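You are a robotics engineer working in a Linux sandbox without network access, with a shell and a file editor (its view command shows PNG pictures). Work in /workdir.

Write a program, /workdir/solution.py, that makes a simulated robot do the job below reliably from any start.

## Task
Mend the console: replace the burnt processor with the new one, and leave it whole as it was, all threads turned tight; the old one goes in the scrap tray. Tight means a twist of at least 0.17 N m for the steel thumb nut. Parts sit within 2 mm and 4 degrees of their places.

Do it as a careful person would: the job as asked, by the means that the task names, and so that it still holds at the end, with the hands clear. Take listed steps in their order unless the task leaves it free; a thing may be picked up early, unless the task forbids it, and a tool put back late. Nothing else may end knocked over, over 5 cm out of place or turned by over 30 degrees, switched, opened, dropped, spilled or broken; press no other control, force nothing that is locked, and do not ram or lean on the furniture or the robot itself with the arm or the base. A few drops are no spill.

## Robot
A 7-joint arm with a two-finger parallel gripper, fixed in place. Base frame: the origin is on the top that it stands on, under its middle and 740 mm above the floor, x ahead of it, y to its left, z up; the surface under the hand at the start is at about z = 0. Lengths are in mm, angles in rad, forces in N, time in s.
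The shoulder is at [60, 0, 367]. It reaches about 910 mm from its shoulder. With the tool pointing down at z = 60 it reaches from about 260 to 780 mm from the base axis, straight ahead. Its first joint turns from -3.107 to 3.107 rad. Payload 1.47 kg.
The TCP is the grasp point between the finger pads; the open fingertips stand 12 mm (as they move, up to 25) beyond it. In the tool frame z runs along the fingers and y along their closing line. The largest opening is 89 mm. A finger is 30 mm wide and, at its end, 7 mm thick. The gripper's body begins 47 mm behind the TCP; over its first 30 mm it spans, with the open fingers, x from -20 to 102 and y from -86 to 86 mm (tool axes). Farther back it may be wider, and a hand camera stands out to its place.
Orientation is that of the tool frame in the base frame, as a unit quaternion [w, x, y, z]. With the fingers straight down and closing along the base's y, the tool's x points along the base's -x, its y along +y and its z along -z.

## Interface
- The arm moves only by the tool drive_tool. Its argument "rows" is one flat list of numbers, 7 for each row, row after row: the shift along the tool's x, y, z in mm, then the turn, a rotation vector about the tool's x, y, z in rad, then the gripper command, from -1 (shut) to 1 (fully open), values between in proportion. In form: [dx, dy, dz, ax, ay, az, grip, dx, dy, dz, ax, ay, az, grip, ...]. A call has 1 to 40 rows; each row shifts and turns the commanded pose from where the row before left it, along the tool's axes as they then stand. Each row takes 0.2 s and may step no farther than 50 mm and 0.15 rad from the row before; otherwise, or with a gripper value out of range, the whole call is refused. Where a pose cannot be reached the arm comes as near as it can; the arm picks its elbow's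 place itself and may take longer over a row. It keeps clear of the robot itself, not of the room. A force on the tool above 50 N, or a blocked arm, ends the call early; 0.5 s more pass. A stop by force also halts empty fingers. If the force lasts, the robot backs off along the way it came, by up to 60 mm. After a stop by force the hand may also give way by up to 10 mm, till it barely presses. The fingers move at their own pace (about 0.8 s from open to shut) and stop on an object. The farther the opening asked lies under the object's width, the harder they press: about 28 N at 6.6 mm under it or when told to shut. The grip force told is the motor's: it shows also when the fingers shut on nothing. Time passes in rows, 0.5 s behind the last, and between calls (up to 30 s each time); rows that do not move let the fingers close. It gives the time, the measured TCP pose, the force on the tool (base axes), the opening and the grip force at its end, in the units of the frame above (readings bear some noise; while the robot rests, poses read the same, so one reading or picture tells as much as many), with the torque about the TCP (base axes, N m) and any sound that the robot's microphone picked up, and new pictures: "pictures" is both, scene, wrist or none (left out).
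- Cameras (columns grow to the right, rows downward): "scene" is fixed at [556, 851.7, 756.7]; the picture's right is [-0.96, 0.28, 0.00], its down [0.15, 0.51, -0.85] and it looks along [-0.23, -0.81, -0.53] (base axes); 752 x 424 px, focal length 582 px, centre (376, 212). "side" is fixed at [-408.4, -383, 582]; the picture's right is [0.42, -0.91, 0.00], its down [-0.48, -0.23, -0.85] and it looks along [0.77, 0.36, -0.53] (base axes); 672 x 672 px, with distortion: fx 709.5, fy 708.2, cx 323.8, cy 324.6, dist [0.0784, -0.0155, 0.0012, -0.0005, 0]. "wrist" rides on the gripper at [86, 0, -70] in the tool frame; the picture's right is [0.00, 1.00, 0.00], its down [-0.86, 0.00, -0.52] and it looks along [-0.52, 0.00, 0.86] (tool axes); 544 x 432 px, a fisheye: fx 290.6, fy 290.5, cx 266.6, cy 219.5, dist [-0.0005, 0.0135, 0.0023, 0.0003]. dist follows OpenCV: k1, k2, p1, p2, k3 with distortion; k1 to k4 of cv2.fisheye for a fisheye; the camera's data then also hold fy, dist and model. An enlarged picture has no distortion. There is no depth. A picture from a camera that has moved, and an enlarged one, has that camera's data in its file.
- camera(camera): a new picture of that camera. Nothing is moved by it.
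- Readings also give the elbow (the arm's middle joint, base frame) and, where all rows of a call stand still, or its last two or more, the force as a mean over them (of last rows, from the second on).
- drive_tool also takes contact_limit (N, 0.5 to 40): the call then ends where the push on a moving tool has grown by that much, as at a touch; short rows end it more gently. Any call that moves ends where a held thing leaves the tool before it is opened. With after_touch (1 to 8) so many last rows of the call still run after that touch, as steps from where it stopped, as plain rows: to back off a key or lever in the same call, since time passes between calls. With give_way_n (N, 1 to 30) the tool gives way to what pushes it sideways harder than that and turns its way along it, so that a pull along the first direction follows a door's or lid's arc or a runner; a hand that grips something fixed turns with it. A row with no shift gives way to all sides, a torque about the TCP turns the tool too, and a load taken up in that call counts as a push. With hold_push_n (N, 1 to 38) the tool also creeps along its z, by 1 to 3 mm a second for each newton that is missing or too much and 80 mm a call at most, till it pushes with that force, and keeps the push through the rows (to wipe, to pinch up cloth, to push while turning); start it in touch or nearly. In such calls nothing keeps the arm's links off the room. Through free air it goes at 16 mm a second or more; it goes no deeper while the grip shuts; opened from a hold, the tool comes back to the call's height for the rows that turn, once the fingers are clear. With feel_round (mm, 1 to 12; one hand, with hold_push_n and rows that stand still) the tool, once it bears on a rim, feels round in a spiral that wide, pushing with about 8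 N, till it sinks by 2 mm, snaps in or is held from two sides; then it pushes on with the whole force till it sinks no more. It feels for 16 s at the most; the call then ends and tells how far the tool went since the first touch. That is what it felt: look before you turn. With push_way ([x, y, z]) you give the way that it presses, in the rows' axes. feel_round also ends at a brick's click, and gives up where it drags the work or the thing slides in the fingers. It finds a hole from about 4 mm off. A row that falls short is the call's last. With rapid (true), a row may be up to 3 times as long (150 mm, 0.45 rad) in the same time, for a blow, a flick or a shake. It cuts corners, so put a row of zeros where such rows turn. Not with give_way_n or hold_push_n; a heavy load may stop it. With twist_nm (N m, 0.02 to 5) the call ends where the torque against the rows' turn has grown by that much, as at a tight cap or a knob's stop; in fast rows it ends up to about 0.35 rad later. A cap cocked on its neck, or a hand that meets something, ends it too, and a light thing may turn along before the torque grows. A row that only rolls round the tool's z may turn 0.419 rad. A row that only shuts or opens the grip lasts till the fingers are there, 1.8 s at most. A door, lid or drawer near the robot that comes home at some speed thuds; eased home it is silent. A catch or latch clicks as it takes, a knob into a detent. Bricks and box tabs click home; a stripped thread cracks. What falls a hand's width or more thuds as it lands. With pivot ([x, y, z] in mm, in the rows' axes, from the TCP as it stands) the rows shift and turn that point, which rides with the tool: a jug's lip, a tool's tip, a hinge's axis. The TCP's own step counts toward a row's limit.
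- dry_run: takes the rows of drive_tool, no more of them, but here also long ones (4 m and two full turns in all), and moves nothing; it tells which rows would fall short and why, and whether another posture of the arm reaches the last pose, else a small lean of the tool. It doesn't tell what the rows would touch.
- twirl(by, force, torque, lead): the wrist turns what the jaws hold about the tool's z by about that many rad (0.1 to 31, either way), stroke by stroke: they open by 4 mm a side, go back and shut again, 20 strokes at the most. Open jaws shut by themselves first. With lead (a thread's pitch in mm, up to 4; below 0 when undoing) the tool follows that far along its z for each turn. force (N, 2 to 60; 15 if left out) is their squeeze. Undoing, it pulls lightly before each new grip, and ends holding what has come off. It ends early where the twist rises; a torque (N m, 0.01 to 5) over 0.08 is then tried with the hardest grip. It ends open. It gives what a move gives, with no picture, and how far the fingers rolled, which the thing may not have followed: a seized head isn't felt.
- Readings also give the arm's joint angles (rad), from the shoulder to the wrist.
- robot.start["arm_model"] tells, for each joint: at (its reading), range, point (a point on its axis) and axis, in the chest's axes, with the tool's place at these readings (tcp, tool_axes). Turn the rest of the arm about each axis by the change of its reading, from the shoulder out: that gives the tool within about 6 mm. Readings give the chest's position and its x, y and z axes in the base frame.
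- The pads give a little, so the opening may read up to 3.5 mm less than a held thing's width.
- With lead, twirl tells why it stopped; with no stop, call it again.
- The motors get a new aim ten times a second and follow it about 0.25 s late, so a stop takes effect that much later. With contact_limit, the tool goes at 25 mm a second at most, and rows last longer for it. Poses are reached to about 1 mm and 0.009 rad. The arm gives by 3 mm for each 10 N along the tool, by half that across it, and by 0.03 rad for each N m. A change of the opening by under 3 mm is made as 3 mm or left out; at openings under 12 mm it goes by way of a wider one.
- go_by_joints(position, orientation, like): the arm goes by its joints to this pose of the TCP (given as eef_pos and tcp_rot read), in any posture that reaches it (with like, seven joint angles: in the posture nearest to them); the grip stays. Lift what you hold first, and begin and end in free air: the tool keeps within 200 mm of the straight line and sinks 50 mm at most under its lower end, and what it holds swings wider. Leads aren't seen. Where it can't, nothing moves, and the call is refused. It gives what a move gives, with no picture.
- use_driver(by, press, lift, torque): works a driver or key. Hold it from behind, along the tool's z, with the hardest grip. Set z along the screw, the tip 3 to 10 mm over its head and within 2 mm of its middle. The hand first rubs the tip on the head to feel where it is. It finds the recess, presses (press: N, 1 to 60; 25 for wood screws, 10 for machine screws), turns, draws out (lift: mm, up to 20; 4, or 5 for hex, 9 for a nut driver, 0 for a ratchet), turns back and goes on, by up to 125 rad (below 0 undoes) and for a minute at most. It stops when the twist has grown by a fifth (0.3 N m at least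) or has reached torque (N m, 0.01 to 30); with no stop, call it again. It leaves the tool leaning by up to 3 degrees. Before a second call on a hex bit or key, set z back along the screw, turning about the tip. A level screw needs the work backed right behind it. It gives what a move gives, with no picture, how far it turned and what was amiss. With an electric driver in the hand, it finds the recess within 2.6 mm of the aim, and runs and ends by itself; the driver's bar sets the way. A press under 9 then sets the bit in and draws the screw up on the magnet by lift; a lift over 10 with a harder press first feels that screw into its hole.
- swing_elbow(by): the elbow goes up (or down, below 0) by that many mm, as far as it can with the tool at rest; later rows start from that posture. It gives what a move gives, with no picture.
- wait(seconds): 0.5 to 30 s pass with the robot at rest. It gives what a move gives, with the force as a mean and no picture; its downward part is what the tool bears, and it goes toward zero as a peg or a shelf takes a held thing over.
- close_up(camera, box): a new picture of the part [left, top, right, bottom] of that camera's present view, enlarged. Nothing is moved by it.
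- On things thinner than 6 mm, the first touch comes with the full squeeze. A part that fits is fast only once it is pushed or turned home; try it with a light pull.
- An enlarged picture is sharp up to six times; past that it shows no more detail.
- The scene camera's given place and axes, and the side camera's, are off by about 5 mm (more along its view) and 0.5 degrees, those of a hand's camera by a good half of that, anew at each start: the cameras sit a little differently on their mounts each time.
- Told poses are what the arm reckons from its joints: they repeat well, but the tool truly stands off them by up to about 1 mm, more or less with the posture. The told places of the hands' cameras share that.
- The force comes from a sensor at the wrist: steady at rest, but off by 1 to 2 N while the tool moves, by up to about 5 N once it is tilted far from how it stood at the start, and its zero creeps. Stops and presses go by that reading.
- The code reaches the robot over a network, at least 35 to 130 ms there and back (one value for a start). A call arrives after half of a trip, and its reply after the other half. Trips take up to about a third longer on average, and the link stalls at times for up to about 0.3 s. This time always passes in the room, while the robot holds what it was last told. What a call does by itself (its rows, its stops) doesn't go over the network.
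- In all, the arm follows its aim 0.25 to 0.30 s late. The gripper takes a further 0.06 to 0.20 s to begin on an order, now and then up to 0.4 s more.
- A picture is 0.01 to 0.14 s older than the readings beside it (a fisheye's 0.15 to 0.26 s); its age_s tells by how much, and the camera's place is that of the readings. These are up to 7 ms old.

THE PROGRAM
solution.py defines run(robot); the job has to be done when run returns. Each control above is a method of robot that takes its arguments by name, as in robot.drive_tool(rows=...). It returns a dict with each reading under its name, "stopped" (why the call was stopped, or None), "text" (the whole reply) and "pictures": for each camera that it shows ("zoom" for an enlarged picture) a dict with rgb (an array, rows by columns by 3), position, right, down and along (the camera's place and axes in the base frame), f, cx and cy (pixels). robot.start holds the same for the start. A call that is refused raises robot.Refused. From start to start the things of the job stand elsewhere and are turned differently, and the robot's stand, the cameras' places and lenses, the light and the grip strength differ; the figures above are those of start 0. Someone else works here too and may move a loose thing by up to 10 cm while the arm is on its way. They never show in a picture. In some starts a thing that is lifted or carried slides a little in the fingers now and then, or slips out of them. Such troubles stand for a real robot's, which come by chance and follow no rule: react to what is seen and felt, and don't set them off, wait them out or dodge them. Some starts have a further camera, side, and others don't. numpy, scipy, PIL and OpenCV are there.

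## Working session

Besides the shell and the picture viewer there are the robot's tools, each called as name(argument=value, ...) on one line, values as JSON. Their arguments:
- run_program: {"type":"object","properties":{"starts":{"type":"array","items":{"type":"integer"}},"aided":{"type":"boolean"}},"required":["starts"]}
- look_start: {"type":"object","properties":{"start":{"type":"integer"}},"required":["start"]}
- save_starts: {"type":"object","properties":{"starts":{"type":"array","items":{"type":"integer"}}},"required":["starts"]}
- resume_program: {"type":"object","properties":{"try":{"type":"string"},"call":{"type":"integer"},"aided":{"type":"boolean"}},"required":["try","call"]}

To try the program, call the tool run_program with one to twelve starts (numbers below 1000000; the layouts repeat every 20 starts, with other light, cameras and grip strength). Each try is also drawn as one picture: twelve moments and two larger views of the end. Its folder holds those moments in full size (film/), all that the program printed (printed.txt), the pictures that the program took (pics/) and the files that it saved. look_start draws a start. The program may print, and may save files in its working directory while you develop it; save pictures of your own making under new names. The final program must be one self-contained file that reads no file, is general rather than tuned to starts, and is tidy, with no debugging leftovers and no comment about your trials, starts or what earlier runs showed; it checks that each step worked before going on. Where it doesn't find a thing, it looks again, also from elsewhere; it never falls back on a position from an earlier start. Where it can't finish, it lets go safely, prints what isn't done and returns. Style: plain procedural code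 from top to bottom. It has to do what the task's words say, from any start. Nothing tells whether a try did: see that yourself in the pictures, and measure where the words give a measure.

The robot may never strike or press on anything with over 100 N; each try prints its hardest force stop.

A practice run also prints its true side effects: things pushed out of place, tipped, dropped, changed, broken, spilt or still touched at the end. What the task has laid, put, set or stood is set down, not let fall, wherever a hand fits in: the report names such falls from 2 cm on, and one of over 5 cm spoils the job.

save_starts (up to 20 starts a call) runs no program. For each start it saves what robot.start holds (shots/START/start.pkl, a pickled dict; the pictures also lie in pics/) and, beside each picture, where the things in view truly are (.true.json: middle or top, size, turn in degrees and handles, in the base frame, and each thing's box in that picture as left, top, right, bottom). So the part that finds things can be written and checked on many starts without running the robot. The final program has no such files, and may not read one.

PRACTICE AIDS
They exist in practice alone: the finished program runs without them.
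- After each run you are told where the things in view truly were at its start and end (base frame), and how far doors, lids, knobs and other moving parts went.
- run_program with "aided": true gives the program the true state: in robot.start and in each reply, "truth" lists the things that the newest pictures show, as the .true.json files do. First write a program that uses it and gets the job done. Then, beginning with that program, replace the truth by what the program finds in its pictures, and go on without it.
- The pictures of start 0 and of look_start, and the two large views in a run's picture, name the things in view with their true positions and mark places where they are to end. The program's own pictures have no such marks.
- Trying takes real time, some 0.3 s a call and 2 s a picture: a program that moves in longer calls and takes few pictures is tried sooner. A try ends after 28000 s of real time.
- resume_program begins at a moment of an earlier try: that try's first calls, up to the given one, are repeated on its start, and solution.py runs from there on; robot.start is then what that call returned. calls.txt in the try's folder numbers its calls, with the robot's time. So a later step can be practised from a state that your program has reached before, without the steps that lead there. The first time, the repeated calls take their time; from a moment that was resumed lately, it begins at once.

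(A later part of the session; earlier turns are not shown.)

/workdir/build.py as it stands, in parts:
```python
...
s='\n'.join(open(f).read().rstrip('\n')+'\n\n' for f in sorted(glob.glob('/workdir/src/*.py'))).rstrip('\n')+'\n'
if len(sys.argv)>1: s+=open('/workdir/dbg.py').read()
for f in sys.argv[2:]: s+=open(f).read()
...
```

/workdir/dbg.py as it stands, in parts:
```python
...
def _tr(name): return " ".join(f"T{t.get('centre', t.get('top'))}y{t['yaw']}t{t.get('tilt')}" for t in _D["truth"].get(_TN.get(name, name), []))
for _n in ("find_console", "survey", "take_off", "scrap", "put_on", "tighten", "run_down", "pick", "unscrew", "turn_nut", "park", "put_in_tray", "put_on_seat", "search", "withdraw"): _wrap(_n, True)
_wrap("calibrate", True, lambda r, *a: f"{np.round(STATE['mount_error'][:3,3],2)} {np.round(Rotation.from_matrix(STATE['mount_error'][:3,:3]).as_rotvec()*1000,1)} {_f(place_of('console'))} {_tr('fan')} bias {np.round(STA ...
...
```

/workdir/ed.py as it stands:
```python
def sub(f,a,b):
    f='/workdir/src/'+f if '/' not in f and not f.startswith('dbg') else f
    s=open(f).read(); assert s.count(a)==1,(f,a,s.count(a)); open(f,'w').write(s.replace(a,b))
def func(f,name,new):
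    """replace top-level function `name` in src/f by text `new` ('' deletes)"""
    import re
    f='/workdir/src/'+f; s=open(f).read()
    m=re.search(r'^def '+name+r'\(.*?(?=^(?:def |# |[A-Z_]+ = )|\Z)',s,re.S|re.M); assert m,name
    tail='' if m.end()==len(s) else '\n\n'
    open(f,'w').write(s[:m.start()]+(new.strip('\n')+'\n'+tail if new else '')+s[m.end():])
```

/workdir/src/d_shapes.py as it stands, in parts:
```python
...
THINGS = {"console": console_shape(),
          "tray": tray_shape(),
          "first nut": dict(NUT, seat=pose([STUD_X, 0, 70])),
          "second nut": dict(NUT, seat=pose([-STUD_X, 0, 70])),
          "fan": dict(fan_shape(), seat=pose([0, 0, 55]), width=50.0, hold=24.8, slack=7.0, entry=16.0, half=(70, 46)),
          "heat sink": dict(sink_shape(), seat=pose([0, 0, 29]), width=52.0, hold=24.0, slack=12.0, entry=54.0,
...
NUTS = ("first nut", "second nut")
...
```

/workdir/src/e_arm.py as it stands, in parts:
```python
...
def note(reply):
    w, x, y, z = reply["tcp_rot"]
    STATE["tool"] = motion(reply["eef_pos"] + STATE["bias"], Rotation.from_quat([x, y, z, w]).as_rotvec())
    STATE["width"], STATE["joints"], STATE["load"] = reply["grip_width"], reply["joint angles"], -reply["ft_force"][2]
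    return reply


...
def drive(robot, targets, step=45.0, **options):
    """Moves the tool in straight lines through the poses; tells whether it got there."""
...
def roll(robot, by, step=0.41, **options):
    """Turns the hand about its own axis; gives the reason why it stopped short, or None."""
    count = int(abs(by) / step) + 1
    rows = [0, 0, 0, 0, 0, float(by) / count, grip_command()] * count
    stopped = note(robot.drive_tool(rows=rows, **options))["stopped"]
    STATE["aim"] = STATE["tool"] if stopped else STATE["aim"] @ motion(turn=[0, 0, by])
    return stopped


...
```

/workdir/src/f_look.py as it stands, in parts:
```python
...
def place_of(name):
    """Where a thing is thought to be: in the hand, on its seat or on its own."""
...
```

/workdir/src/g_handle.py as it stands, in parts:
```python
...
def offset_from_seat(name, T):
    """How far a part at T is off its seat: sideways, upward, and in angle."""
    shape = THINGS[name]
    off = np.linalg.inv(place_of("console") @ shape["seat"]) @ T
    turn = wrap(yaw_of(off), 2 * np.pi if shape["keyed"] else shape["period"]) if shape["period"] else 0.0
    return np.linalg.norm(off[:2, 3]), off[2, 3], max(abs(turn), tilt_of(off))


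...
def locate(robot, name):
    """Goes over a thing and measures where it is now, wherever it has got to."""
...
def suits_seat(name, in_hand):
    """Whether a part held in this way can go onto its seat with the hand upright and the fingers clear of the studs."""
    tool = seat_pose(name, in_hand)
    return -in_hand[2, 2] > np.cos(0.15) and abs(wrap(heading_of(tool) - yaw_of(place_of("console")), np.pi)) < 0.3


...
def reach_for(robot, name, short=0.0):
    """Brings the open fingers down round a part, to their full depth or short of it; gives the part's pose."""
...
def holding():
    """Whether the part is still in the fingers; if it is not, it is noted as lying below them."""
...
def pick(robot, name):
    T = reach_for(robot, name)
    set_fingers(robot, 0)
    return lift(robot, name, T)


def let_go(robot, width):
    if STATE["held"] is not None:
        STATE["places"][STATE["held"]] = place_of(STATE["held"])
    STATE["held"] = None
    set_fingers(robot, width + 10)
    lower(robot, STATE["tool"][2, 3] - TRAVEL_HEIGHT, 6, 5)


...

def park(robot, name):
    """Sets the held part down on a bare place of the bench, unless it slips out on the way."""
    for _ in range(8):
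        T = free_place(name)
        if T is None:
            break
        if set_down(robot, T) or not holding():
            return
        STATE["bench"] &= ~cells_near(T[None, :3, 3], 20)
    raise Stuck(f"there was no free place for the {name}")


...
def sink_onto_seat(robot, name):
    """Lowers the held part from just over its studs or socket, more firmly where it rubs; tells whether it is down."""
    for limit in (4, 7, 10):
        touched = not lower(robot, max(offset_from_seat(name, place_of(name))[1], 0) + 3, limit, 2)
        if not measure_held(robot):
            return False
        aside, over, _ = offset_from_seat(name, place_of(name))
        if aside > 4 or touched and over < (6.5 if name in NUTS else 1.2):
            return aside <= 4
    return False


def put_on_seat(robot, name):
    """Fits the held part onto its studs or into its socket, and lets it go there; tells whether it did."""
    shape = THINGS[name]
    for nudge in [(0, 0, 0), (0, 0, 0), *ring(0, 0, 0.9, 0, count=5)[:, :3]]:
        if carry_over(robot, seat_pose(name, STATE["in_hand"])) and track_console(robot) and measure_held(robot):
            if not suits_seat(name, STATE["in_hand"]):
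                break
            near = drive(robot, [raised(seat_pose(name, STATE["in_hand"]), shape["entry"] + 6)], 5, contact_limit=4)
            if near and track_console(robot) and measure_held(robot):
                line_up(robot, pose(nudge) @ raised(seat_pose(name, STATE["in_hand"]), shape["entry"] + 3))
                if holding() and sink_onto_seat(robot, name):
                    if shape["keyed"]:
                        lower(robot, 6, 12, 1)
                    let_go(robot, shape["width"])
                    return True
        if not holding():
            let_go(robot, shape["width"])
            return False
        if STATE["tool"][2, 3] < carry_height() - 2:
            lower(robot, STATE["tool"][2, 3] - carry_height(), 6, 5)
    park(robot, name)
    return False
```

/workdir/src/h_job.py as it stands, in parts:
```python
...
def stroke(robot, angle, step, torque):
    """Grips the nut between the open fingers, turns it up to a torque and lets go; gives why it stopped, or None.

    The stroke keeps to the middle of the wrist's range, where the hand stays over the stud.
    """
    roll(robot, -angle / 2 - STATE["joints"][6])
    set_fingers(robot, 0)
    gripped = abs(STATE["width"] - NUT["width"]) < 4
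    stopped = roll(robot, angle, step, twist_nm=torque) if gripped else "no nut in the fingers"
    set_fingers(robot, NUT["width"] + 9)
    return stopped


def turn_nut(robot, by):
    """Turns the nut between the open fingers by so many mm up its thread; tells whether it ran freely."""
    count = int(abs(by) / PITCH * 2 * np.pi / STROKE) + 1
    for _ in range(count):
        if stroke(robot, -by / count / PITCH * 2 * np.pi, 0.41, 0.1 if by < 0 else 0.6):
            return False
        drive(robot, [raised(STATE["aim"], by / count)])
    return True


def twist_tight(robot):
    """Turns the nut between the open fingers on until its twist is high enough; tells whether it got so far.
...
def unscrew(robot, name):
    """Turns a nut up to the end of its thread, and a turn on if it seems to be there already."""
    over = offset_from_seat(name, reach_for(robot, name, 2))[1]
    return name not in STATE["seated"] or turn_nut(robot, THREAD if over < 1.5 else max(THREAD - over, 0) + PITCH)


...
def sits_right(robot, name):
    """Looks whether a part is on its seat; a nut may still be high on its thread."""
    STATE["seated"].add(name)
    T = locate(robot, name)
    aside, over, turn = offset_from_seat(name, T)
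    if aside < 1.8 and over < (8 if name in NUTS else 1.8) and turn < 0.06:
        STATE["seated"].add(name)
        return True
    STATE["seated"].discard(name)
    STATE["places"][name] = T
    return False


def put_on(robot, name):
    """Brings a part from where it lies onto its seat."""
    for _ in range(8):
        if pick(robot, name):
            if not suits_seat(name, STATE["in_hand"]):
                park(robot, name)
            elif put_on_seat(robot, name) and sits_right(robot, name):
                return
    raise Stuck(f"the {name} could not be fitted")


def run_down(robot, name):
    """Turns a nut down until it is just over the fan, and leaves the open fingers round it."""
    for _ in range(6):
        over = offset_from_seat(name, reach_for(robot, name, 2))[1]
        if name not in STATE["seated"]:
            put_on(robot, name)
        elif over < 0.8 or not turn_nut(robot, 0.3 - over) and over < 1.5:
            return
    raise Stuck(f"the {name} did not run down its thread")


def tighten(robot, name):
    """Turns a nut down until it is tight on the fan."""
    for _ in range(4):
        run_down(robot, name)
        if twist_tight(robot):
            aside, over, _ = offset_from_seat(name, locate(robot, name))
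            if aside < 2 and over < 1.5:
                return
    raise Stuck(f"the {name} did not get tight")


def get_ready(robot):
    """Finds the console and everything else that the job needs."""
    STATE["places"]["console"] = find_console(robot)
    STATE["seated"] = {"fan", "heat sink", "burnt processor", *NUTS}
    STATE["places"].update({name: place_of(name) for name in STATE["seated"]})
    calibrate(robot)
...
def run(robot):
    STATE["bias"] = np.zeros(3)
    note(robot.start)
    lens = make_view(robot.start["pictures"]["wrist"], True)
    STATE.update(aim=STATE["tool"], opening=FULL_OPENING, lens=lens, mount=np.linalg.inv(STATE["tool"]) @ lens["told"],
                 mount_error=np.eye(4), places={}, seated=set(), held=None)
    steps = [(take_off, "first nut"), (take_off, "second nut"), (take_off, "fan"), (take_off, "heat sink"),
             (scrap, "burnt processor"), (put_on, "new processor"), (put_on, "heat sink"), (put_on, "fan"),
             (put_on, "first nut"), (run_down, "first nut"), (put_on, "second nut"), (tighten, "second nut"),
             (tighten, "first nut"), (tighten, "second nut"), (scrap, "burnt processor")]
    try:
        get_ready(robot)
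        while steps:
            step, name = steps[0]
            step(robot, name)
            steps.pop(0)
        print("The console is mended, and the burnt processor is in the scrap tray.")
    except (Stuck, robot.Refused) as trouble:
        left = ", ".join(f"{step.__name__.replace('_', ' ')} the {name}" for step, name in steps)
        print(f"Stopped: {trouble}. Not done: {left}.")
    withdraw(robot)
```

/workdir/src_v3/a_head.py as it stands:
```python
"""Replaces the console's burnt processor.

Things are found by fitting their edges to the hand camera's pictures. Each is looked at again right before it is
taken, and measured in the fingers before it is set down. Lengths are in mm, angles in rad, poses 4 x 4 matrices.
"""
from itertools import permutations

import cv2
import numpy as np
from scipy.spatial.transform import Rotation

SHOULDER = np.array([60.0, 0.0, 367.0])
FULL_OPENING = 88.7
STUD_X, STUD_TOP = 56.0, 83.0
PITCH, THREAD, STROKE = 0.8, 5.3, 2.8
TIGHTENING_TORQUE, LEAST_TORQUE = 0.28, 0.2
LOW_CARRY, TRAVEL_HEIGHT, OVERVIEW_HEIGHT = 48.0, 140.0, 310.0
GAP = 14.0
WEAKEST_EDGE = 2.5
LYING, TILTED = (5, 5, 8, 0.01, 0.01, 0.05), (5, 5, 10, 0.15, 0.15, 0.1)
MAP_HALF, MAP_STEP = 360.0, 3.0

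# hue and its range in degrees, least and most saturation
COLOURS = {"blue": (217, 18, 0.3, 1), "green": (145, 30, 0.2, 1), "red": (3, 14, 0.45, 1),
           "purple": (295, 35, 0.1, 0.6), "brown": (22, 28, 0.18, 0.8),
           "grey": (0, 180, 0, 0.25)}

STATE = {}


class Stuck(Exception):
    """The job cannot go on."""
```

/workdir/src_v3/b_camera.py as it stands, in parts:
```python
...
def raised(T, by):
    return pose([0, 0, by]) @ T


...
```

```bash
cd /workdir && cat > /tmp/e2.py <<'E'
import sys; sys.path.insert(0,'/workdir')
from ed import *
sub('a_head.py','''TIGHTENING_TORQUE, LEAST_TORQUE = 0.28, 0.2
''','''BEARING_TORQUE, LEAST_TORQUE, TIGHTENING_TORQUE, UNDOING_TORQUE = 0.1, 0.2, 0.28, 0.6
''')
sub('e_arm.py','''    """Turns the hand about its own axis; gives the reason why it stopped short, or None."""''','''    """Turns the hand about its own axis; gives the reason why it stopped short, if it did."""''')
sub('e_arm.py','''    stopped = note(robot.drive_tool(rows=rows, **options))["stopped"]
''','''    stopped = note(robot.drive_tool(rows=rows, **options))["stopped"] or ""
''')
sub('g_handle.py','''(6.5 if name in NUTS else 1.2)''','''(6.5 if name in NUTS else 1.0)''')
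sub('h_job.py','''and lets go; gives why it stopped, or None.''','''and lets go; gives why it stopped, if it did.''')
func('h_job.py','turn_nut','''
def turn_nut(robot, by):
    """Turns the nut between the open fingers by so many mm up its thread; gives why it stopped short, if it did."""
    count = int(abs(by) / PITCH * 2 * np.pi / STROKE) + 1
    for _ in range(count):
        stopped = stroke(robot, -by / count / PITCH * 2 * np.pi, 0.41, BEARING_TORQUE if by < 0 else UNDOING_TORQUE)
        if stopped:
            return stopped
        drive(robot, [raised(STATE["aim"], by / count)])
    return ""
''')
sub('h_job.py','''    """Turns a nut up to the end of its thread, and a turn on if it seems to be there already."""
    over = offset_from_seat(name, reach_for(robot, name, 2))[1]
    return name not in STATE["seated"] or turn_nut(robot, THREAD if over < 1.5 else max(THREAD - over, 0) + PITCH)
''','''    """Turns a nut up to the end of its thread, or a turn on if it seems to be there; tells whether it ran freely."""
    over = offset_from_seat(name, reach_for(robot, name, 2))[1]
    return name not in STATE["seated"] or not turn_nut(robot, THREAD if over < 1.5 else max(THREAD - over, 0) + PITCH)
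''')
sub('h_job.py','''    if aside < 1.8 and over < (8 if name in NUTS else 1.8) and turn < 0.06:
''','''    if aside < 1.8 and over < (8 if name in NUTS else 1.2 if THINGS[name]["keyed"] else 1.8) and turn < 0.06:
''')
func('h_job.py','put_on','''
def put_on(robot, name):
    """Brings a part from where it lies onto its seat."""
    for _ in range(8):
        if pick(robot, name):
            if suits_seat(name, STATE["in_hand"]):
                put_on_seat(robot, name)
            else:
                park(robot, name)
        if offset_from_seat(name, place_of(name))[0] < 5 and sits_right(robot, name):
            return
    raise Stuck(f"the {name} could not be fitted")


def reach_for_nut(robot, name):
    """Brings the open fingers round a nut on its stud; gives its height over the seat."""
    for _ in range(3):
        over = offset_from_seat(name, reach_for(robot, name, 2))[1]
        if name in STATE["seated"]:
            return over
        put_on(robot, name)
    raise Stuck(f"the {name} did not stay on its stud")


def is_down(robot, name):
    """Looks whether a nut is down on the fan."""
    aside, over, _ = offset_from_seat(name, locate(robot, name))
    return aside < 2 and over < 2


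def back_off(robot, name):
    """Undoes a nut by one turn. A nut that bears alone tips the fan, and this lets it lie level again."""
    for _ in range(3):
        reach_for_nut(robot, name)
        if not turn_nut(robot, PITCH):
            return
    raise Stuck(f"the {name} could not be backed off")
''')
func('h_job.py','run_down','''
def run_down(robot, name):
    """Turns a nut down until it bears on the fan. One that binds higher up is backed off and tried again."""
    for _ in range(6):
        if "torque" in turn_nut(robot, -reach_for_nut(robot, name) - 2):
            if is_down(robot, name):
                return
            back_off(robot, name)
    raise Stuck(f"the {name} did not run down its thread")
''')
func('h_job.py','tighten','''
def tighten(robot, name):
    """Turns a nut that is down on the fan on until it is tight."""
    for _ in range(4):
        reach_for_nut(robot, name)
        if twist_tight(robot) and is_down(robot, name):
            return
        run_down(robot, name)
    raise Stuck(f"the {name} did not get tight")
''')
sub('h_job.py','''             (put_on, "first nut"), (run_down, "first nut"), (put_on, "second nut"), (tighten, "second nut"),
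             (tighten, "first nut"), (tighten, "second nut"), (scrap, "burnt processor")]
''','''             (put_on, "first nut"), (run_down, "first nut"), (back_off, "first nut"), (put_on, "second nut"),
             (run_down, "second nut"), (tighten, "second nut"), (tighten, "first nut"), (tighten, "second nut"),
             (scrap, "burnt processor")]
''')
# put_on_seat no longer needs a result
sub('g_handle.py','''    """Fits the held part onto its studs or into its socket, and lets it go there; tells whether it did."""''','''    """Fits the held part onto its studs or into its socket and lets it go there, or else parks it again."""''')
sub('g_handle.py','''                    let_go(robot, shape["width"])
                    return True
        if not holding():
            let_go(robot, shape["width"])
            return False
''','''                    let_go(robot, shape["width"])
                    return
        if not holding():
            let_go(robot, shape["width"])
            return
''')
sub('g_handle.py','''    park(robot, name)
    return False
''','''    park(robot, name)
''')
sub('/workdir/dbg.py','"run_down", "pick"','"run_down", "back_off", "pick"')
E
python3 /tmp/e2.py && awk 'length>120 {print FILENAME":"FNR": "length}' src/*.py; python3 build.py debug; sed -n '/^def stroke/,/^def unscrew/p' src/h_job.py
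```

```text
1483 lines
def stroke(robot, angle, step, torque):
    """Grips the nut between the open fingers, turns it up to a torque and lets go; gives why it stopped, if it did.

    The stroke keeps to the middle of the wrist's range, where the hand stays over the stud.
    """
    roll(robot, -angle / 2 - STATE["joints"][6])
    set_fingers(robot, 0)
    gripped = abs(STATE["width"] - NUT["width"]) < 4
    stopped = roll(robot, angle, step, twist_nm=torque) if gripped else "no nut in the fingers"
    set_fingers(robot, NUT["width"] + 9)
    return stopped


def turn_nut(robot, by):
    """Turns the nut between the open fingers by so many mm up its thread; gives why it stopped short, if it did."""
    count = int(abs(by) / PITCH * 2 * np.pi / STROKE) + 1
    for _ in range(count):
        stopped = stroke(robot, -by / count / PITCH * 2 * np.pi, 0.41, BEARING_TORQUE if by < 0 else UNDOING_TORQUE)
        if stopped:
            return stopped
        drive(robot, [raised(STATE["aim"], by / count)])
    return ""


def twist_tight(robot):
    """Turns the nut between the open fingers on until its twist is high enough; tells whether it got so far.

    If the fingers keep slipping, the last strokes settle for less, though still for more than the job asks.
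    """
    for torque in [TIGHTENING_TORQUE] * 6 + list(np.linspace(TIGHTENING_TORQUE, LEAST_TORQUE, 4)[1:]):
        stopped = stroke(robot, STROKE, 0.071, float(torque))
        if stopped:
            return "torque" in stopped
    return False


def unscrew(robot, name):
```

run_program(starts=[66,74,75,76,77,78,79,80,81,86,83,88], aided=true)

```text
start 66: the program ran to its end; ended at 1362 s after 951 calls; force stops 0; side effects: none; picture: runs/020_start66/film.png
truly, at the start (base frame, mm): new processor middle [734.0, 440.0, 15.0], turned -135.0 degrees; heat sink middle [675.0, 216.0, 47.0], turned -135.0 degrees; cooling fan middle [675.0, 216.0, 62.0], turned -135.0 degrees; steel thumb nut middle [714.0, 256.0, 76.0], turned -135.0 degrees; steel thumb nut middle [635.0, 177.0, 76.0], turned -135.0 degrees; scrap tray top [453.0, 108.0, 4.0], turned 49.0 degrees; scrap tray middle [453.0, 108.0, 11.0], turned -131.0 degrees; memory card middle [450.0, -70.0, 37.0], turned -135.0 degrees; video card middle [302.0, -35.0, 37.0], turned -135.0 degrees; sound card middle [418.0, -102.0, 37.0], turned -135.0 degrees; processor card middle [387.0, -134.0, 37.0], turned -135.0 degrees; open console middle [685.0, 206.0, 42.0], turned -135.0 degrees; leaflet middle [773.0, 9.0, 133.0], turned -133.0 degrees
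truly, at the end (base frame, mm): new processor middle [675.0, 216.0, 24.0], turned -135.0 degrees; heat sink middle [675.0, 216.0, 47.0], turned -135.0 degrees; cooling fan middle [675.0, 216.0, 62.0], turned -135.0 degrees; steel thumb nut middle [714.0, 256.0, 76.0], turned 91.0 degrees; steel thumb nut middle [635.0, 177.0, 76.0], turned 11.0 degrees; burnt processor middle [454.0, 107.0, 9.0], turned -131.0 degrees; scrap tray top [454.0, 108.0, 4.0], turned 49.0 degrees; scrap tray middle [454.0, 108.0, 11.0], turned -131.0 degrees; memory card middle [450.0, -70.0, 37.0], turned -135.0 degrees; video card middle [302.0, -35.0, 37.0], turned -135.0 degrees; sound card middle [418.0, -102.0, 37.0], turned -135.0 degrees; processor card middle [387.0, -134.0, 37.0], turned -135.0 degrees; open console middle [685.0, 207.0, 42.0], turned -135.0 degrees; leaflet middle [773.0, 9.0, 133.0], turned -133.0 degrees
The console is mended, and the burnt processor is in the scrap tray.
t 1361.8 calls 951

start 74: the program ran to its end; ended at 1254 s after 915 calls; force stops 0; side effects: none; picture: runs/020_start74/film.png
truly, at the start (base frame, mm): new processor middle [663.0, 369.0, 15.0], turned -135.0 degrees; heat sink middle [604.0, 146.0, 47.0], turned -135.0 degrees; cooling fan middle [604.0, 146.0, 62.0], turned -135.0 degrees; steel thumb nut middle [644.0, 185.0, 76.0], turned -135.0 degrees; steel thumb nut middle [564.0, 106.0, 76.0], turned -135.0 degrees; scrap tray top [382.0, 68.0, 4.0], turned 29.0 degrees; scrap tray middle [382.0, 68.0, 11.0], turned -151.0 degrees
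truly, at the end (base frame, mm): new processor middle [603.0, 146.0, 24.0], turned -135.0 degrees; heat sink middle [603.0, 145.0, 47.0], turned -135.0 degrees; cooling fan middle [603.0, 146.0, 62.0], turned -135.0 degrees; steel thumb nut middle [642.0, 185.0, 76.0], turned 60.0 degrees; steel thumb nut middle [563.0, 106.0, 76.0], turned 48.0 degrees; burnt processor middle [382.0, 68.0, 9.0], turned -151.0 degrees; scrap tray top [382.0, 68.0, 4.0], turned 29.0 degrees; scrap tray middle [382.0, 68.0, 11.0], turned -151.0 degrees; memory card middle [380.0, -141.0, 37.0], turned -135.0 degrees; video card middle [231.0, -106.0, 37.0], turned -135.0 degrees; sound card middle [348.0, -173.0, 37.0], turned -135.0 degrees; open console middle [613.0, 136.0, 42.0], turned -135.0 degrees; processor card middle [316.0, -205.0, 37.0], turned -135.0 degrees; leaflet middle [790.0, -11.0, 133.0], turned -137.0 degrees
The console is mended, and the burnt processor is in the scrap tray.
t 1253.5 calls 915

start 75: the program ran to its end; ended at 1220 s after 891 calls; force stops 0; side effects: none; picture: runs/020_start75/film.png
truly, at the start (base frame, mm): new processor middle [663.0, 369.0, 15.0], turned -135.0 degrees; heat sink middle [604.0, 146.0, 47.0], turned -135.0 degrees; cooling fan middle [604.0, 146.0, 62.0], turned -135.0 degrees; steel thumb nut middle [644.0, 185.0, 76.0], turned -135.0 degrees; steel thumb nut middle [564.0, 106.0, 76.0], turned -135.0 degrees; burnt processor middle [604.0, 146.0, 24.0], turned -135.0 degrees; scrap tray top [458.0, 11.0, 4.0], turned 61.0 degrees
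truly, at the end (base frame, mm): new processor middle [603.0, 145.0, 24.0], turned -135.0 degrees; heat sink middle [603.0, 145.0, 47.0], turned -135.0 degrees; cooling fan middle [603.0, 145.0, 62.0], turned -135.0 degrees; steel thumb nut middle [642.0, 185.0, 76.0], turned 81.0 degrees; steel thumb nut middle [563.0, 106.0, 76.0], turned 22.0 degrees; burnt processor middle [458.0, 10.0, 9.0], turned -118.0 degrees; scrap tray top [459.0, 12.0, 4.0], turned 61.0 degrees; scrap tray middle [459.0, 12.0, 11.0], turned -119.0 degrees; memory card middle [380.0, -141.0, 37.0], turned -135.0 degrees; sound card middle [348.0, -173.0, 37.0], turned -135.0 degrees; open console middle [612.0, 135.0, 42.0], turned -135.0 degrees; video card middle [231.0, -106.0, 37.0], turned -135.0 degrees; processor card middle [316.0, -205.0, 37.0], turned -135.0 degrees; leaflet middle [812.0, 43.0, 133.0], turned -133.0 degrees
The console is mended, and the burnt processor is in the scrap tray.
t 1220.2 calls 891

start 76: the program ran to its end; ended at 1353 s after 900 calls; force stops 0; side effects: none; picture: runs/020_start76/film.png
truly, at the start (base frame, mm): new processor middle [451.0, 157.0, 15.0], turned -135.0 degrees; heat sink middle [392.0, -67.0, 47.0], turned -135.0 degrees; cooling fan middle [392.0, -67.0, 62.0], turned -135.0 degrees; steel thumb nut middle [431.0, -27.0, 76.0], turned -135.0 degrees; steel thumb nut middle [352.0, -106.0, 76.0], turned -135.0 degrees; scrap tray top [240.0, -208.0, 4.0], turned 53.0 degrees; open console middle [402.0, -76.0, 42.0], turned -135.0 degrees; leaflet middle [546.0, -232.0, 133.0], turned -141.0 degrees; red plug middle [685.0, 165.0, 6.0], turned 45.0 degrees; red patch lead middle [620.0, 254.0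, 3.0]; red plug middle [709.0, 189.0, 6.0], turned 45.0 degrees; blue plug middle [735.0, 214.0, 6.0], turned 45.0 degrees; blue patch lead middle [669.0, 303.0, 3.0]
truly, at the end (base frame, mm): new processor middle [391.0, -66.0, 24.0], turned -135.0 degrees; heat sink middle [392.0, -66.0, 47.0], turned -135.0 degrees; cooling fan middle [392.0, -66.0, 62.0], turned -135.0 degrees; steel thumb nut middle [431.0, -27.0, 76.0], turned 98.0 degrees; steel thumb nut middle [351.0, -106.0, 76.0], turned -21.0 degrees; burnt processor middle [238.0, -209.0, 9.0], turned 142.0 degrees; scrap tray top [240.0, -208.0, 4.0], turned 53.0 degrees; scrap tray middle [240.0, -208.0, 11.0], turned -127.0 degrees; memory card middle [167.0, -353.0, 37.0], turned -135.0 degrees; sound card middle [136.0, -385.0, 37.0], turned -135.0 degrees; open console middle [401.0, -76.0, 42.0], turned -135.0 degrees; video card middle [19.0, -318.0, 37.0], turned -135.0 degrees; processor card middle [104.0, -417.0, 37.0], turned -135.0 degrees; leaflet middle [546.0, -232.0, 133.0], turned -141.0 degrees
The console is mended, and the burnt processor is in the scrap tray.
t 1353.1 calls 900

start 77: the program ran to its end; ended at 1342 s after 914 calls; force stops 0; side effects: none; picture: runs/020_start77/film.png
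truly, at the start (base frame, mm): new processor middle [451.0, 157.0, 15.0], turned -135.0 degrees; heat sink middle [392.0, -67.0, 47.0], turned -135.0 degrees; cooling fan middle [392.0, -67.0, 62.0], turned -135.0 degrees; steel thumb nut middle [431.0, -27.0, 76.0], turned -135.0 degrees; steel thumb nut middle [352.0, -106.0, 76.0], turned -135.0 degrees; scrap tray top [197.0, -147.0, 4.0], turned 51.0 degrees; leaflet middle [538.0, -264.0, 133.0], turned -138.0 degrees; open console middle [402.0, -76.0, 42.0], turned -135.0 degrees; scrap tray middle [197.0, -147.0, 11.0], turned -129.0 degrees; memory card middle [167.0, -353.0, 37.0], turned -135.0 degrees; sound card middle [136.0, -385.0, 37.0], turned -135.0 degrees
truly, at the end (base frame, mm): new processor middle [391.0, -66.0, 24.0], turned -135.0 degrees; heat sink middle [391.0, -66.0, 47.0], turned -135.0 degrees; cooling fan middle [391.0, -66.0, 62.0], turned -135.0 degrees; steel thumb nut middle [430.0, -26.0, 76.0], turned 78.0 degrees; steel thumb nut middle [351.0, -106.0, 76.0], turned 26.0 degrees; burnt processor middle [196.0, -145.0, 9.0], turned 141.0 degrees; scrap tray top [197.0, -147.0, 4.0], turned 51.0 degrees; scrap tray middle [197.0, -147.0, 11.0], turned -129.0 degrees; memory card middle [167.0, -353.0, 37.0], turned -135.0 degrees; open console middle [401.0, -76.0, 42.0], turned -135.0 degrees; sound card middle [136.0, -385.0, 37.0], turned -135.0 degrees; video card middle [19.0, -318.0, 37.0], turned -135.0 degrees; leaflet middle [538.0, -264.0, 133.0], turned -138.0 degrees; processor card middle [104.0, -417.0, 37.0], turned -135.0 degrees
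The console is mended, and the burnt processor is in the scrap tray.
t 1341.7 calls 914

start 78: the program ran to its end; ended at 1322 s after 883 calls; force stops 0; side effects: none; picture: runs/020_start78/film.png
truly, at the start (base frame, mm): new processor middle [158.0, 280.0, 15.0], turned -90.0 degrees; heat sink middle [274.0, 80.0, 47.0], turned -90.0 degrees; cooling fan middle [274.0, 80.0, 62.0], turned -90.0 degrees; steel thumb nut middle [274.0, 136.0, 76.0], turned -90.0 degrees; steel thumb nut middle [274.0, 24.0, 76.0], turned -90.0 degrees; burnt processor middle [274.0, 80.0, 24.0], turned -90.0 degrees; scrap tray top [318.0, -165.0, 4.0], turned 86.0 degrees; leaflet middle [524.0, 117.0, 133.0], turned -90.0 degrees; red plug middle [318.0, 451.0, 6.0], turned 90.0 degrees; red plug middle [318.0, 485.0, 6.0], turned 90.0 degrees; blue plug middle [318.0, 521.0, 6.0], turned 90.0 degrees; blue plug middle [318.0, 555.0, 6.0], turned 90.0 degrees; red patch lead middle [209.0, 468.0, 3.0]
truly, at the end (base frame, mm): new processor middle [271.0, 80.0, 24.0], turned -90.0 degrees; heat sink middle [271.0, 80.0, 47.0], turned -90.0 degrees; cooling fan middle [271.0, 80.0, 62.0], turned -90.0 degrees; steel thumb nut middle [271.0, 136.0, 76.0], turned 115.0 degrees; steel thumb nut middle [271.0, 24.0, 76.0], turned 97.0 degrees; burnt processor middle [318.0, -165.0, 9.0], turned 176.0 degrees; scrap tray top [318.0, -165.0, 4.0], turned 86.0 degrees; memory card middle [318.0, -281.0, 37.0], turned -90.0 degrees; scrap tray middle [318.0, -165.0, 11.0], turned -94.0 degrees; sound card middle [318.0, -326.0, 37.0], turned -90.0 degrees; processor card middle [318.0, -371.0, 37.0], turned -90.0 degrees; video card middle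 [188.0, -361.0, 37.0], turned -90.0 degrees; open console middle [285.0, 80.0, 42.0], turned -90.0 degrees; leaflet middle [524.0, 117.0, 133.0], turned -90.0 degrees
The console is mended, and the burnt processor is in the scrap tray.
t 1321.7 calls 883

start 79: the program ran to its end; ended at 1247 s after 880 calls; force stops 0; side effects: none; picture: runs/020_start79/film.png
truly, at the start (base frame, mm): new processor middle [380.0, 157.0, 15.0], turned -135.0 degrees; heat sink middle [321.0, -67.0, 47.0], turned -135.0 degrees; cooling fan middle [321.0, -67.0, 62.0], turned -135.0 degrees; steel thumb nut middle [361.0, -27.0, 76.0], turned -135.0 degrees; steel thumb nut middle [281.0, -106.0, 76.0], turned -135.0 degrees; scrap tray top [234.0, -296.0, 4.0], turned 51.0 degrees; red patch lead middle [549.0, 254.0, 3.0]; blue patch lead middle [598.0, 303.0, 3.0]; red plug middle [615.0, 165.0, 6.0], turned 45.0 degrees; red plug middle [639.0, 189.0, 6.0], turned 45.0 degrees; blue plug middle [664.0, 214.0, 6.0], turned 45.0 degrees; blue plug middle [688.0, 238.0, 6.0], turned 45.0 degrees; yellow plug middle [608.0, 459.0, 6.0], turned -45.0 degrees; yellow plug middle [632.0, 435.0, 6.0], turned -45.0 degrees
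truly, at the end (base frame, mm): new processor middle [320.0, -67.0, 24.0], turned -135.0 degrees; heat sink middle [319.0, -67.0, 47.0], turned -135.0 degrees; cooling fan middle [320.0, -67.0, 62.0], turned -135.0 degrees; steel thumb nut middle [359.0, -27.0, 76.0], turned 86.0 degrees; steel thumb nut middle [280.0, -106.0, 76.0], turned 55.0 degrees; burnt processor middle [235.0, -297.0, 9.0], turned 140.0 degrees; scrap tray top [234.0, -296.0, 4.0], turned 51.0 degrees; scrap tray middle [234.0, -296.0, 11.0], turned -129.0 degrees; memory card middle [97.0, -353.0, 37.0], turned -135.0 degrees; sound card middle [65.0, -385.0, 37.0], turned -135.0 degrees; processor card middle [33.0, -417.0, 37.0], turned -135.0 degrees; open console middle [330.0, -77.0, 42.0], turned -135.0 degrees; video card middle [-52.0, -318.0, 37.0], turned -135.0 degrees; leaflet middle [545.0, -207.0, 133.0], turned -135.0 degrees
The console is mended, and the burnt processor is in the scrap tray.
t 1247.3 calls 880

start 80: the program ran to its end; ended at 1278 s after 900 calls; force stops 0; side effects: none; picture: runs/020_start80/film.png
truly, at the start (base frame, mm): new processor middle [380.0, 86.0, 15.0], turned -135.0 degrees; heat sink middle [321.0, -137.0, 47.0], turned -135.0 degrees; cooling fan middle [321.0, -137.0, 62.0], turned -135.0 degrees; steel thumb nut middle [361.0, -98.0, 76.0], turned -135.0 degrees; steel thumb nut middle [281.0, -177.0, 76.0], turned -135.0 degrees; scrap tray top [137.0, -309.0, 4.0], turned 47.0 degrees; red patch lead middle [549.0, 183.0, 3.0]; red plug middle [614.0, 94.0, 6.0], turned 45.0 degrees; blue patch lead middle [598.0, 233.0, 3.0]; red plug middle [639.0, 118.0, 6.0], turned 45.0 degrees; open console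 middle [331.0, -147.0, 42.0], turned -135.0 degrees; blue plug middle [664.0, 143.0, 6.0], turned 45.0 degrees; blue plug middle [688.0, 167.0, 6.0], turned 45.0 degrees
truly, at the end (base frame, mm): heat sink middle [319.0, -135.0, 47.0], turned -136.0 degrees; cooling fan middle [319.0, -135.0, 62.0], turned -136.0 degrees; steel thumb nut middle [358.0, -96.0, 76.0], turned 61.0 degrees; steel thumb nut middle [278.0, -174.0, 76.0], turned 7.0 degrees; burnt processor middle [136.0, -309.0, 9.0], turned 137.0 degrees; scrap tray top [137.0, -309.0, 4.0], turned 47.0 degrees; scrap tray middle [137.0, -309.0, 11.0], turned -133.0 degrees; memory card middle [97.0, -424.0, 37.0], turned -135.0 degrees; sound card middle [65.0, -456.0, 37.0], turned -135.0 degrees; video card middle [-52.0, -388.0, 37.0], turned -135.0 degrees; processor card middle [33.0, -487.0, 37.0], turned -135.0 degrees; open console middle [328.0, -145.0, 42.0], turned -136.0 degrees; leaflet middle [489.0, -317.0, 133.0], turned -133.0 degrees; guide comb middle [-175.0, -532.0, 18.0], turned -135.0 degrees
The console is mended, and the burnt processor is in the scrap tray.
t 1278.2 calls 900

start 81: the program ran to its end; ended at 1194 s after 840 calls; force stops 0; side effects: none; picture: runs/020_start81/film.png
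truly, at the start (base frame, mm): new processor middle [730.0, -208.0, 15.0], turned -180.0 degrees; heat sink middle [530.0, -324.0, 47.0], turned 180.0 degrees; cooling fan middle [530.0, -324.0, 62.0], turned -180.0 degrees; steel thumb nut middle [586.0, -324.0, 76.0], turned -180.0 degrees; steel thumb nut middle [474.0, -324.0, 76.0], turned -180.0 degrees; scrap tray top [315.0, -254.0, 4.0], turned 32.0 degrees; memory card middle [169.0, -368.0, 37.0], turned -180.0 degrees; sound card middle [124.0, -368.0, 37.0], turned -180.0 degrees; processor card middle [79.0, -368.0, 37.0], turned -180.0 degrees; video card middle [89.0, -238.0, 37.0], turned -180.0 degrees; scrap tray middle [315.0, -254.0, 11.0], turned -148.0 degrees; guide comb middle [-100.0, -253.0, 18.0], turned -180.0 degrees; guide comb middle [-100.0, -208.0, 18.0], turned -180.0 degrees; leaflet middle [-110.0, -577.0, 133.0], turned 180.0 degrees; locking bar middle [-100.0, -164.0, 13.0], turned 180.0 degrees; open console middle [530.0, -338.0, 42.0], turned -180.0 degrees
truly, at the end (base frame, mm): new processor middle [530.0, -324.0, 24.0], turned -180.0 degrees; heat sink middle [530.0, -324.0, 47.0], turned -180.0 degrees; cooling fan middle [530.0, -324.0, 62.0], turned -180.0 degrees; steel thumb nut middle [586.0, -323.0, 76.0], turned 21.0 degrees; steel thumb nut middle [474.0, -323.0, 76.0], turned -17.0 degrees; burnt processor middle [315.0, -254.0, 9.0], turned 122.0 degrees; scrap tray top [316.0, -255.0, 4.0], turned 32.0 degrees; scrap tray middle [316.0, -255.0, 11.0], turned -148.0 degrees; memory card middle [169.0, -368.0, 37.0], turned -180.0 degrees; sound card middle [124.0, -368.0, 37.0], turned -180.0 degrees; video card middle [89.0, -238.0, 37.0], turned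 -180.0 degrees; open console middle [530.0, -337.0, 42.0], turned -180.0 degrees; processor card middle [79.0, -368.0, 37.0], turned -180.0 degrees
The console is mended, and the burnt processor is in the scrap tray.
t 1194.1 calls 840

start 86: the program ran to its end; ended at 1234 s after 933 calls; force stops 0; side effects: none; picture: runs/020_start86/film.png
truly, at the start (base frame, mm): new processor middle [734.0, 440.0, 15.0], turned -135.0 degrees; heat sink middle [675.0, 216.0, 47.0], turned -135.0 degrees; cooling fan middle [675.0, 216.0, 62.0], turned -135.0 degrees; steel thumb nut middle [714.0, 256.0, 76.0], turned -135.0 degrees; steel thumb nut middle [635.0, 177.0, 76.0], turned -135.0 degrees; scrap tray top [453.0, 108.0, 4.0], turned 49.0 degrees; scrap tray middle [453.0, 108.0, 11.0], turned -131.0 degrees; video card middle [302.0, -35.0, 37.0], turned -135.0 degrees
truly, at the end (base frame, mm): new processor middle [674.0, 216.0, 24.0], turned -134.0 degrees; heat sink middle [673.0, 216.0, 47.0], turned -135.0 degrees; cooling fan middle [674.0, 216.0, 62.0], turned -135.0 degrees; steel thumb nut middle [712.0, 256.0, 76.0], turned 79.0 degrees; steel thumb nut middle [634.0, 176.0, 76.0], turned -49.0 degrees; burnt processor middle [454.0, 108.0, 9.0], turned -131.0 degrees; scrap tray top [453.0, 108.0, 4.0], turned 49.0 degrees; scrap tray middle [453.0, 108.0, 11.0], turned -131.0 degrees; memory card middle [450.0, -70.0, 37.0], turned -135.0 degrees; video card middle [302.0, -35.0, 37.0], turned -135.0 degrees; sound card middle [418.0, -102.0, 37.0], turned -135.0 degrees; processor card middle [387.0, -134.0, 37.0], turned -135.0 degrees; open console middle [683.0, 206.0, 42.0], turned -135.0 degrees; leaflet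 middle [773.0, 9.0, 133.0], turned -133.0 degrees
The console is mended, and the burnt processor is in the scrap tray.
t 1234.5 calls 933

start 83: the program ran to its end; ended at 1274 s after 869 calls; force stops 0; side effects: none; picture: runs/020_start83/film.png
truly, at the start (base frame, mm): new processor middle [416.0, 122.0, 15.0], turned -135.0 degrees; heat sink middle [356.0, -102.0, 47.0], turned -135.0 degrees; cooling fan middle [356.0, -102.0, 62.0], turned -135.0 degrees; steel thumb nut middle [396.0, -62.0, 76.0], turned -135.0 degrees; steel thumb nut middle [317.0, -141.0, 76.0], turned -135.0 degrees; scrap tray top [226.0, -249.0, 4.0], turned 17.0 degrees; scrap tray middle [226.0, -249.0, 11.0], turned -163.0 degrees; memory card middle [132.0, -388.0, 37.0], turned -135.0 degrees; sound card middle [100.0, -420.0, 37.0], turned -135.0 degrees; leaflet middle [522.0, -288.0, 133.0], turned -134.0 degrees; processor card middle [68.0, -452.0, 37.0], turned -135.0 degrees; open console middle [366.0, -112.0, 42.0], turned -135.0 degrees; video card middle [-17.0, -353.0, 37.0], turned -135.0 degrees
truly, at the end (base frame, mm): new processor middle [356.0, -101.0, 24.0], turned -135.0 degrees; heat sink middle [356.0, -101.0, 47.0], turned -135.0 degrees; cooling fan middle [356.0, -101.0, 62.0], turned -135.0 degrees; steel thumb nut middle [395.0, -62.0, 76.0], turned 67.0 degrees; steel thumb nut middle [316.0, -141.0, 76.0], turned 17.0 degrees; burnt processor middle [228.0, -250.0, 9.0], turned 107.0 degrees; scrap tray top [226.0, -249.0, 4.0], turned 17.0 degrees; scrap tray middle [226.0, -249.0, 11.0], turned -163.0 degrees; memory card middle [132.0, -388.0, 37.0], turned -135.0 degrees; sound card middle [100.0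, -420.0, 37.0], turned -135.0 degrees; open console middle [365.0, -111.0, 42.0], turned -135.0 degrees; processor card middle [68.0, -452.0, 37.0], turned -135.0 degrees; leaflet middle [522.0, -288.0, 133.0], turned -134.0 degrees; video card middle [-17.0, -353.0, 37.0], turned -135.0 degrees
The console is mended, and the burnt processor is in the scrap tray.
t 1273.9 calls 869

start 88: the program ran to its end; ended at 1373 s after 910 calls; force stops 0; side effects: none; picture: runs/020_start88/film.png
truly, at the start (base frame, mm): new processor middle [310.0, 86.0, 15.0], turned -135.0 degrees; heat sink middle [250.0, -137.0, 47.0], turned -135.0 degrees; cooling fan middle [250.0, -137.0, 62.0], turned -135.0 degrees; steel thumb nut middle [290.0, -98.0, 76.0], turned -135.0 degrees; steel thumb nut middle [211.0, -177.0, 76.0], turned -135.0 degrees; scrap tray top [99.0, -274.0, 4.0], turned 17.0 degrees; leaflet middle [445.0, -283.0, 133.0], turned -136.0 degrees; open console middle [260.0, -147.0, 42.0], turned -135.0 degrees; red plug middle [544.0, 94.0, 6.0], turned 45.0 degrees; red plug middle [568.0, 118.0, 6.0], turned 45.0 degrees; blue plug middle [593.0, 143.0, 6.0], turned 45.0 degrees
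truly, at the end (base frame, mm): new processor middle [248.0, -136.0, 24.0], turned -135.0 degrees; heat sink middle [248.0, -136.0, 47.0], turned -135.0 degrees; cooling fan middle [249.0, -135.0, 62.0], turned -135.0 degrees; steel thumb nut middle [288.0, -96.0, 76.0], turned 62.0 degrees; steel thumb nut middle [208.0, -175.0, 76.0], turned 52.0 degrees; burnt processor middle [100.0, -274.0, 9.0], turned 107.0 degrees; scrap tray top [99.0, -275.0, 4.0], turned 17.0 degrees; scrap tray middle [99.0, -275.0, 11.0], turned -163.0 degrees; memory card middle [26.0, -424.0, 37.0], turned -135.0 degrees; sound card middle [-6.0, -456.0, 37.0], turned -135.0 degrees; open console middle [258.0, -145.0, 42.0], turned -135.0 degrees; video card middle [-123.0, -388.0, 37.0], turned -135.0 degrees; processor card middle [-38.0, -487.0, 37.0], turned -135.0 degrees; leaflet middle [445.0, -283.0, 133.0], turned -136.0 degrees
The console is mended, and the burnt processor is in the scrap tray.
t 1372.7 calls 910
```

```bash
cd /workdir; cat slides.py; for r in 019 020; do python3 slides.py $r; done 2>&1 | cut -c1-200; grep -v "< sight console\|< locate\|< sight_on" runs/020_start88/log.txt | sed -n '/> run_down first/,$p' | grep -v "measure_held\|< lower\|line_up" | cut -c1-170
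```

```text
import sys,re,glob,numpy as np
for f in sorted(glob.glob(f'/workdir/runs/{sys.argv[1]}*/log.txt')):
    L=open(f).read().split('\n'); out=[]; first=None; name=''
    for l in L:
        m=re.search(r'> (pick|unscrew) (.*)',l)
        if m: name=m[2]
        if '< measure_held' in l:
            v=[np.array(x.split(),float) for x in re.findall(r'\[([^\]]*)\]',l.split(' = ')[1])[:2]]
            q=max(eval(l.split(' q')[-1]) or [0])
            if '[2 2' in l: first=v
            if q<0.75: out.append(f'{l.split()[0]}:{name} q{q}')
            if first is not None and (np.abs(v[0]-first[0]).max()>1.6 or np.abs(v[1]-first[1]).max()>35): out.append(f'{l.split()[0]}:{name} d{np.round(v[0]-first[0],1)} r{v[1]-first[1]}'); first=v
        if 'left the tool' in l or 'thud' in l: out.append(f'{l.split()[0]}:{name} LEFT '+re.search(r'\[[^\]]*\]',l.split('}')[1])[0])
    print(f.split('/')[-2],'; '.join(out))
019_start62 
019_start63 294:fan d[-0.3 -0.3  5.2] r[ 3.  7. -6.]
019_start64 
019_start65 487:fan d[0.2 0.3 5.1] r[  0. -14.   0.]
019_start66 387:new processor d[ 0.2  0.2 -0.3] r[15. 54.  7.]; 413:new processor d[ 0.1 -0.3  2.2] r[ 1. -7. -2.]
019_start67 
019_start68 391:new processor d[ 0.  -0.4  5.9] r[ 2. 16. -1.]; 541:first nut d[ 0.   0.1 -1.8] r[0. 1. 0.]
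019_start69 143:first nut d[-0.  -0.  -1.9] r[-1. -1.  0.]; 330:heat sink d[-0.1 -0.1  3.8] r[11.  7. -3.]; 360:burnt processor d[-0.1  0.2  6. ] r[-7.  4. -3.]; 505:fan LEFT [532.9, 278.2, 140.4]
019_start70 
019_start71 392:new processor d[0.  0.3 2.4] r[2. 8. 1.]; 425:heat sink LEFT [267.7, 147.0, 139.2]
019_start72 
019_start73 
020_start66 383:new processor LEFT [733.4, 442.7, 64.1]; 566:first nut d[ 0.  -0.1  6.3] r[0. 0. 0.]
020_start74 
020_start75 472:fan LEFT [449.7, 296.2, 83.2]
020_start76 
020_start77 
020_start78 357:burnt processor d[-0.1 -0.1  5.8] r[ 0. 20. -3.]
020_start79 
020_start80 
020_start81 316:heat sink LEFT [307.5, -394.6, 139.2]
020_start83 
020_start86 256:second nut LEFT [568.7, 289.9, 73.7]
020_start88 
 550  836.0 > run_down first nut
 567  856.0 .< reach_for first nut 2 = P(288.6,-96.2,74.8 y45.2 t0.0) H(289.8,-96.0,103.6 h45.2 l-0.2) j3 -1.3
 567  856.0 .> turn_nut -6.65
 645  976.5 ..! drive_tool {} [287.8, -96.5, 96.6] w24.8 F[-3.5, -0.1, 0.9] j[-0.8  0.9] stopped in row 7: the torque grew by the amount asked; the commanded pose is now 
 646  977.5 .< turn_nut -6.65 = stopped in row 7: the torque grew by the 
 651  984.2 < run_down first nut = None 
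 651  984.2 > back_off first nut
 663  999.0 .< reach_for first nut 2 = P(288.1,-95.5,69.4 y45.4 t0.0) H(288.2,-95.2,97.5 h45.6 l-0.1) j3 -1.3
 663  999.0 .> turn_nut 0.80
 678 1019.5 .< turn_nut 0.80 =  
 678 1019.5 < back_off first nut = None 
 678 1019.5 > put_on second nut
 678 1019.5 .> pick second nut
 681 1024.3 ....< sight second nut P(114.4,-384.9,-0.0 y44.3 t0.0) = P(114.3,-385.2,-0.0 y44.3 t0.0) q[0.91, 0.9, 0.91]
 690 1039.1 ..< reach_for second nut = P(114.3,-385.2,-0.0 y44.3 t0.0) H(114.0,-384.2,25.4 h15.5 l0.3) j3 -2.4
 695 1047.7 ..< lift second nut P(114.3,-385.2,-0.0 y44.3 t0.0) = True 
 695 1047.7 .< pick second nut = True 
 695 1047.7 .> put_on_seat second nut
 714 1068.0 ...! drive_tool {'contact_limit': 4} [208.8, -175.9, 99.5] w23.9 F[0.7, -1.3, -3.7] j[-1.3 -1. ] stopped in row 8: the force on the tool changed by as much as
 718 1072.5 .< put_on_seat second nut = None 
 723 1077.0 .< sits_right second nut = True 
 723 1077.0 < put_on second nut = None 
 723 1077.0 > run_down second nut
 739 1095.9 .< reach_for second nut 2 = P(209.3,-174.9,74.9 y45.3 t0.0) H(209.3,-175.1,102.7 h45.5 l0.3) j3 -1.3
 739 1095.9 .> turn_nut -6.73
 807 1202.4 ..! drive_tool {} [208.4, -175.0, 96.9] w23.9 F[-0.3, 0.5, 0.1] j[-0.8  0.4] stopped in row 6: the torque grew by the amount asked; the commanded pose is now 
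 808 1203.7 .< turn_nut -6.73 = stopped in row 6: the torque grew by the 
 813 1210.4 < run_down second nut = None 
 813 1210.4 > tighten second nut
 830 1230.6 .< reach_for second nut 2 = P(208.8,-173.9,70.2 y44.9 t0.0) H(207.9,-174.3,98.8 h45.2 l0.0) j3 -1.3
 833 1239.5 ..! drive_tool {} [207.7, -174.6, 98.4] w23.9 F[-0.2, -0.3, 0.7] j[-1.2 -0.5] stopped in row 15: the torque grew by the amount asked; the commanded pose is no
 834 1240.5 .< twist_tight  = True 
 839 1245.8 < tighten second nut = None 
 839 1245.8 > tighten first nut
 856 1265.8 .< reach_for first nut 2 = P(287.7,-95.0,70.1 y44.9 t0.0) H(287.1,-94.7,97.7 h44.8 l0.4) j3 -1.1
 859 1274.2 ..! drive_tool {} [287.1, -95.7, 97.6] w23.9 F[0.1, 0.1, 0.6] j[-1.  -0.3] stopped in row 17: the torque grew by the amount asked; the commanded pose is now t
 860 1275.5 .< twist_tight  = True 
 865 1280.3 < tighten first nut = None 
 865 1280.3 > tighten second nut
 882 1301.8 .< reach_for second nut 2 = P(208.4,-173.7,70.1 y44.9 t0.0) H(208.0,-174.4,98.2 h44.9 l-0.6) j3 -1.4
 897 1353.7 ..! drive_tool {} [208.1, -174.1, 97.7] w24.4 F[0.1, -0.3, -0.2] j[-1.3 -0.8] stopped in row 6: the torque grew by the amount asked; the commanded pose is now
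 898 1354.8 .< twist_tight  = True 
 903 1359.6 < tighten second nut = None 
 903 1359.6 > scrap burnt processor
 906 1366.9 ..< sight tray P(98.9,-272.6,-0.0 y106.7 t0.0) = P(99.0,-272.9,-0.0 y106.7 t0.0) q[1.0, 1.0, 1.0]
 909 1370.2 ..< sight burnt processor P(100.2,-272.6,4.0 y-73.2 t0.0) = P(100.4,-272.7,4.0 y-73.2 t0.0) q[0.98, 0.98, 0.98, 0.98]
 909 1370.2 < scrap burnt processor = None 
 909 1370.2 > withdraw 
 910 1372.7 < withdraw  = None 
```

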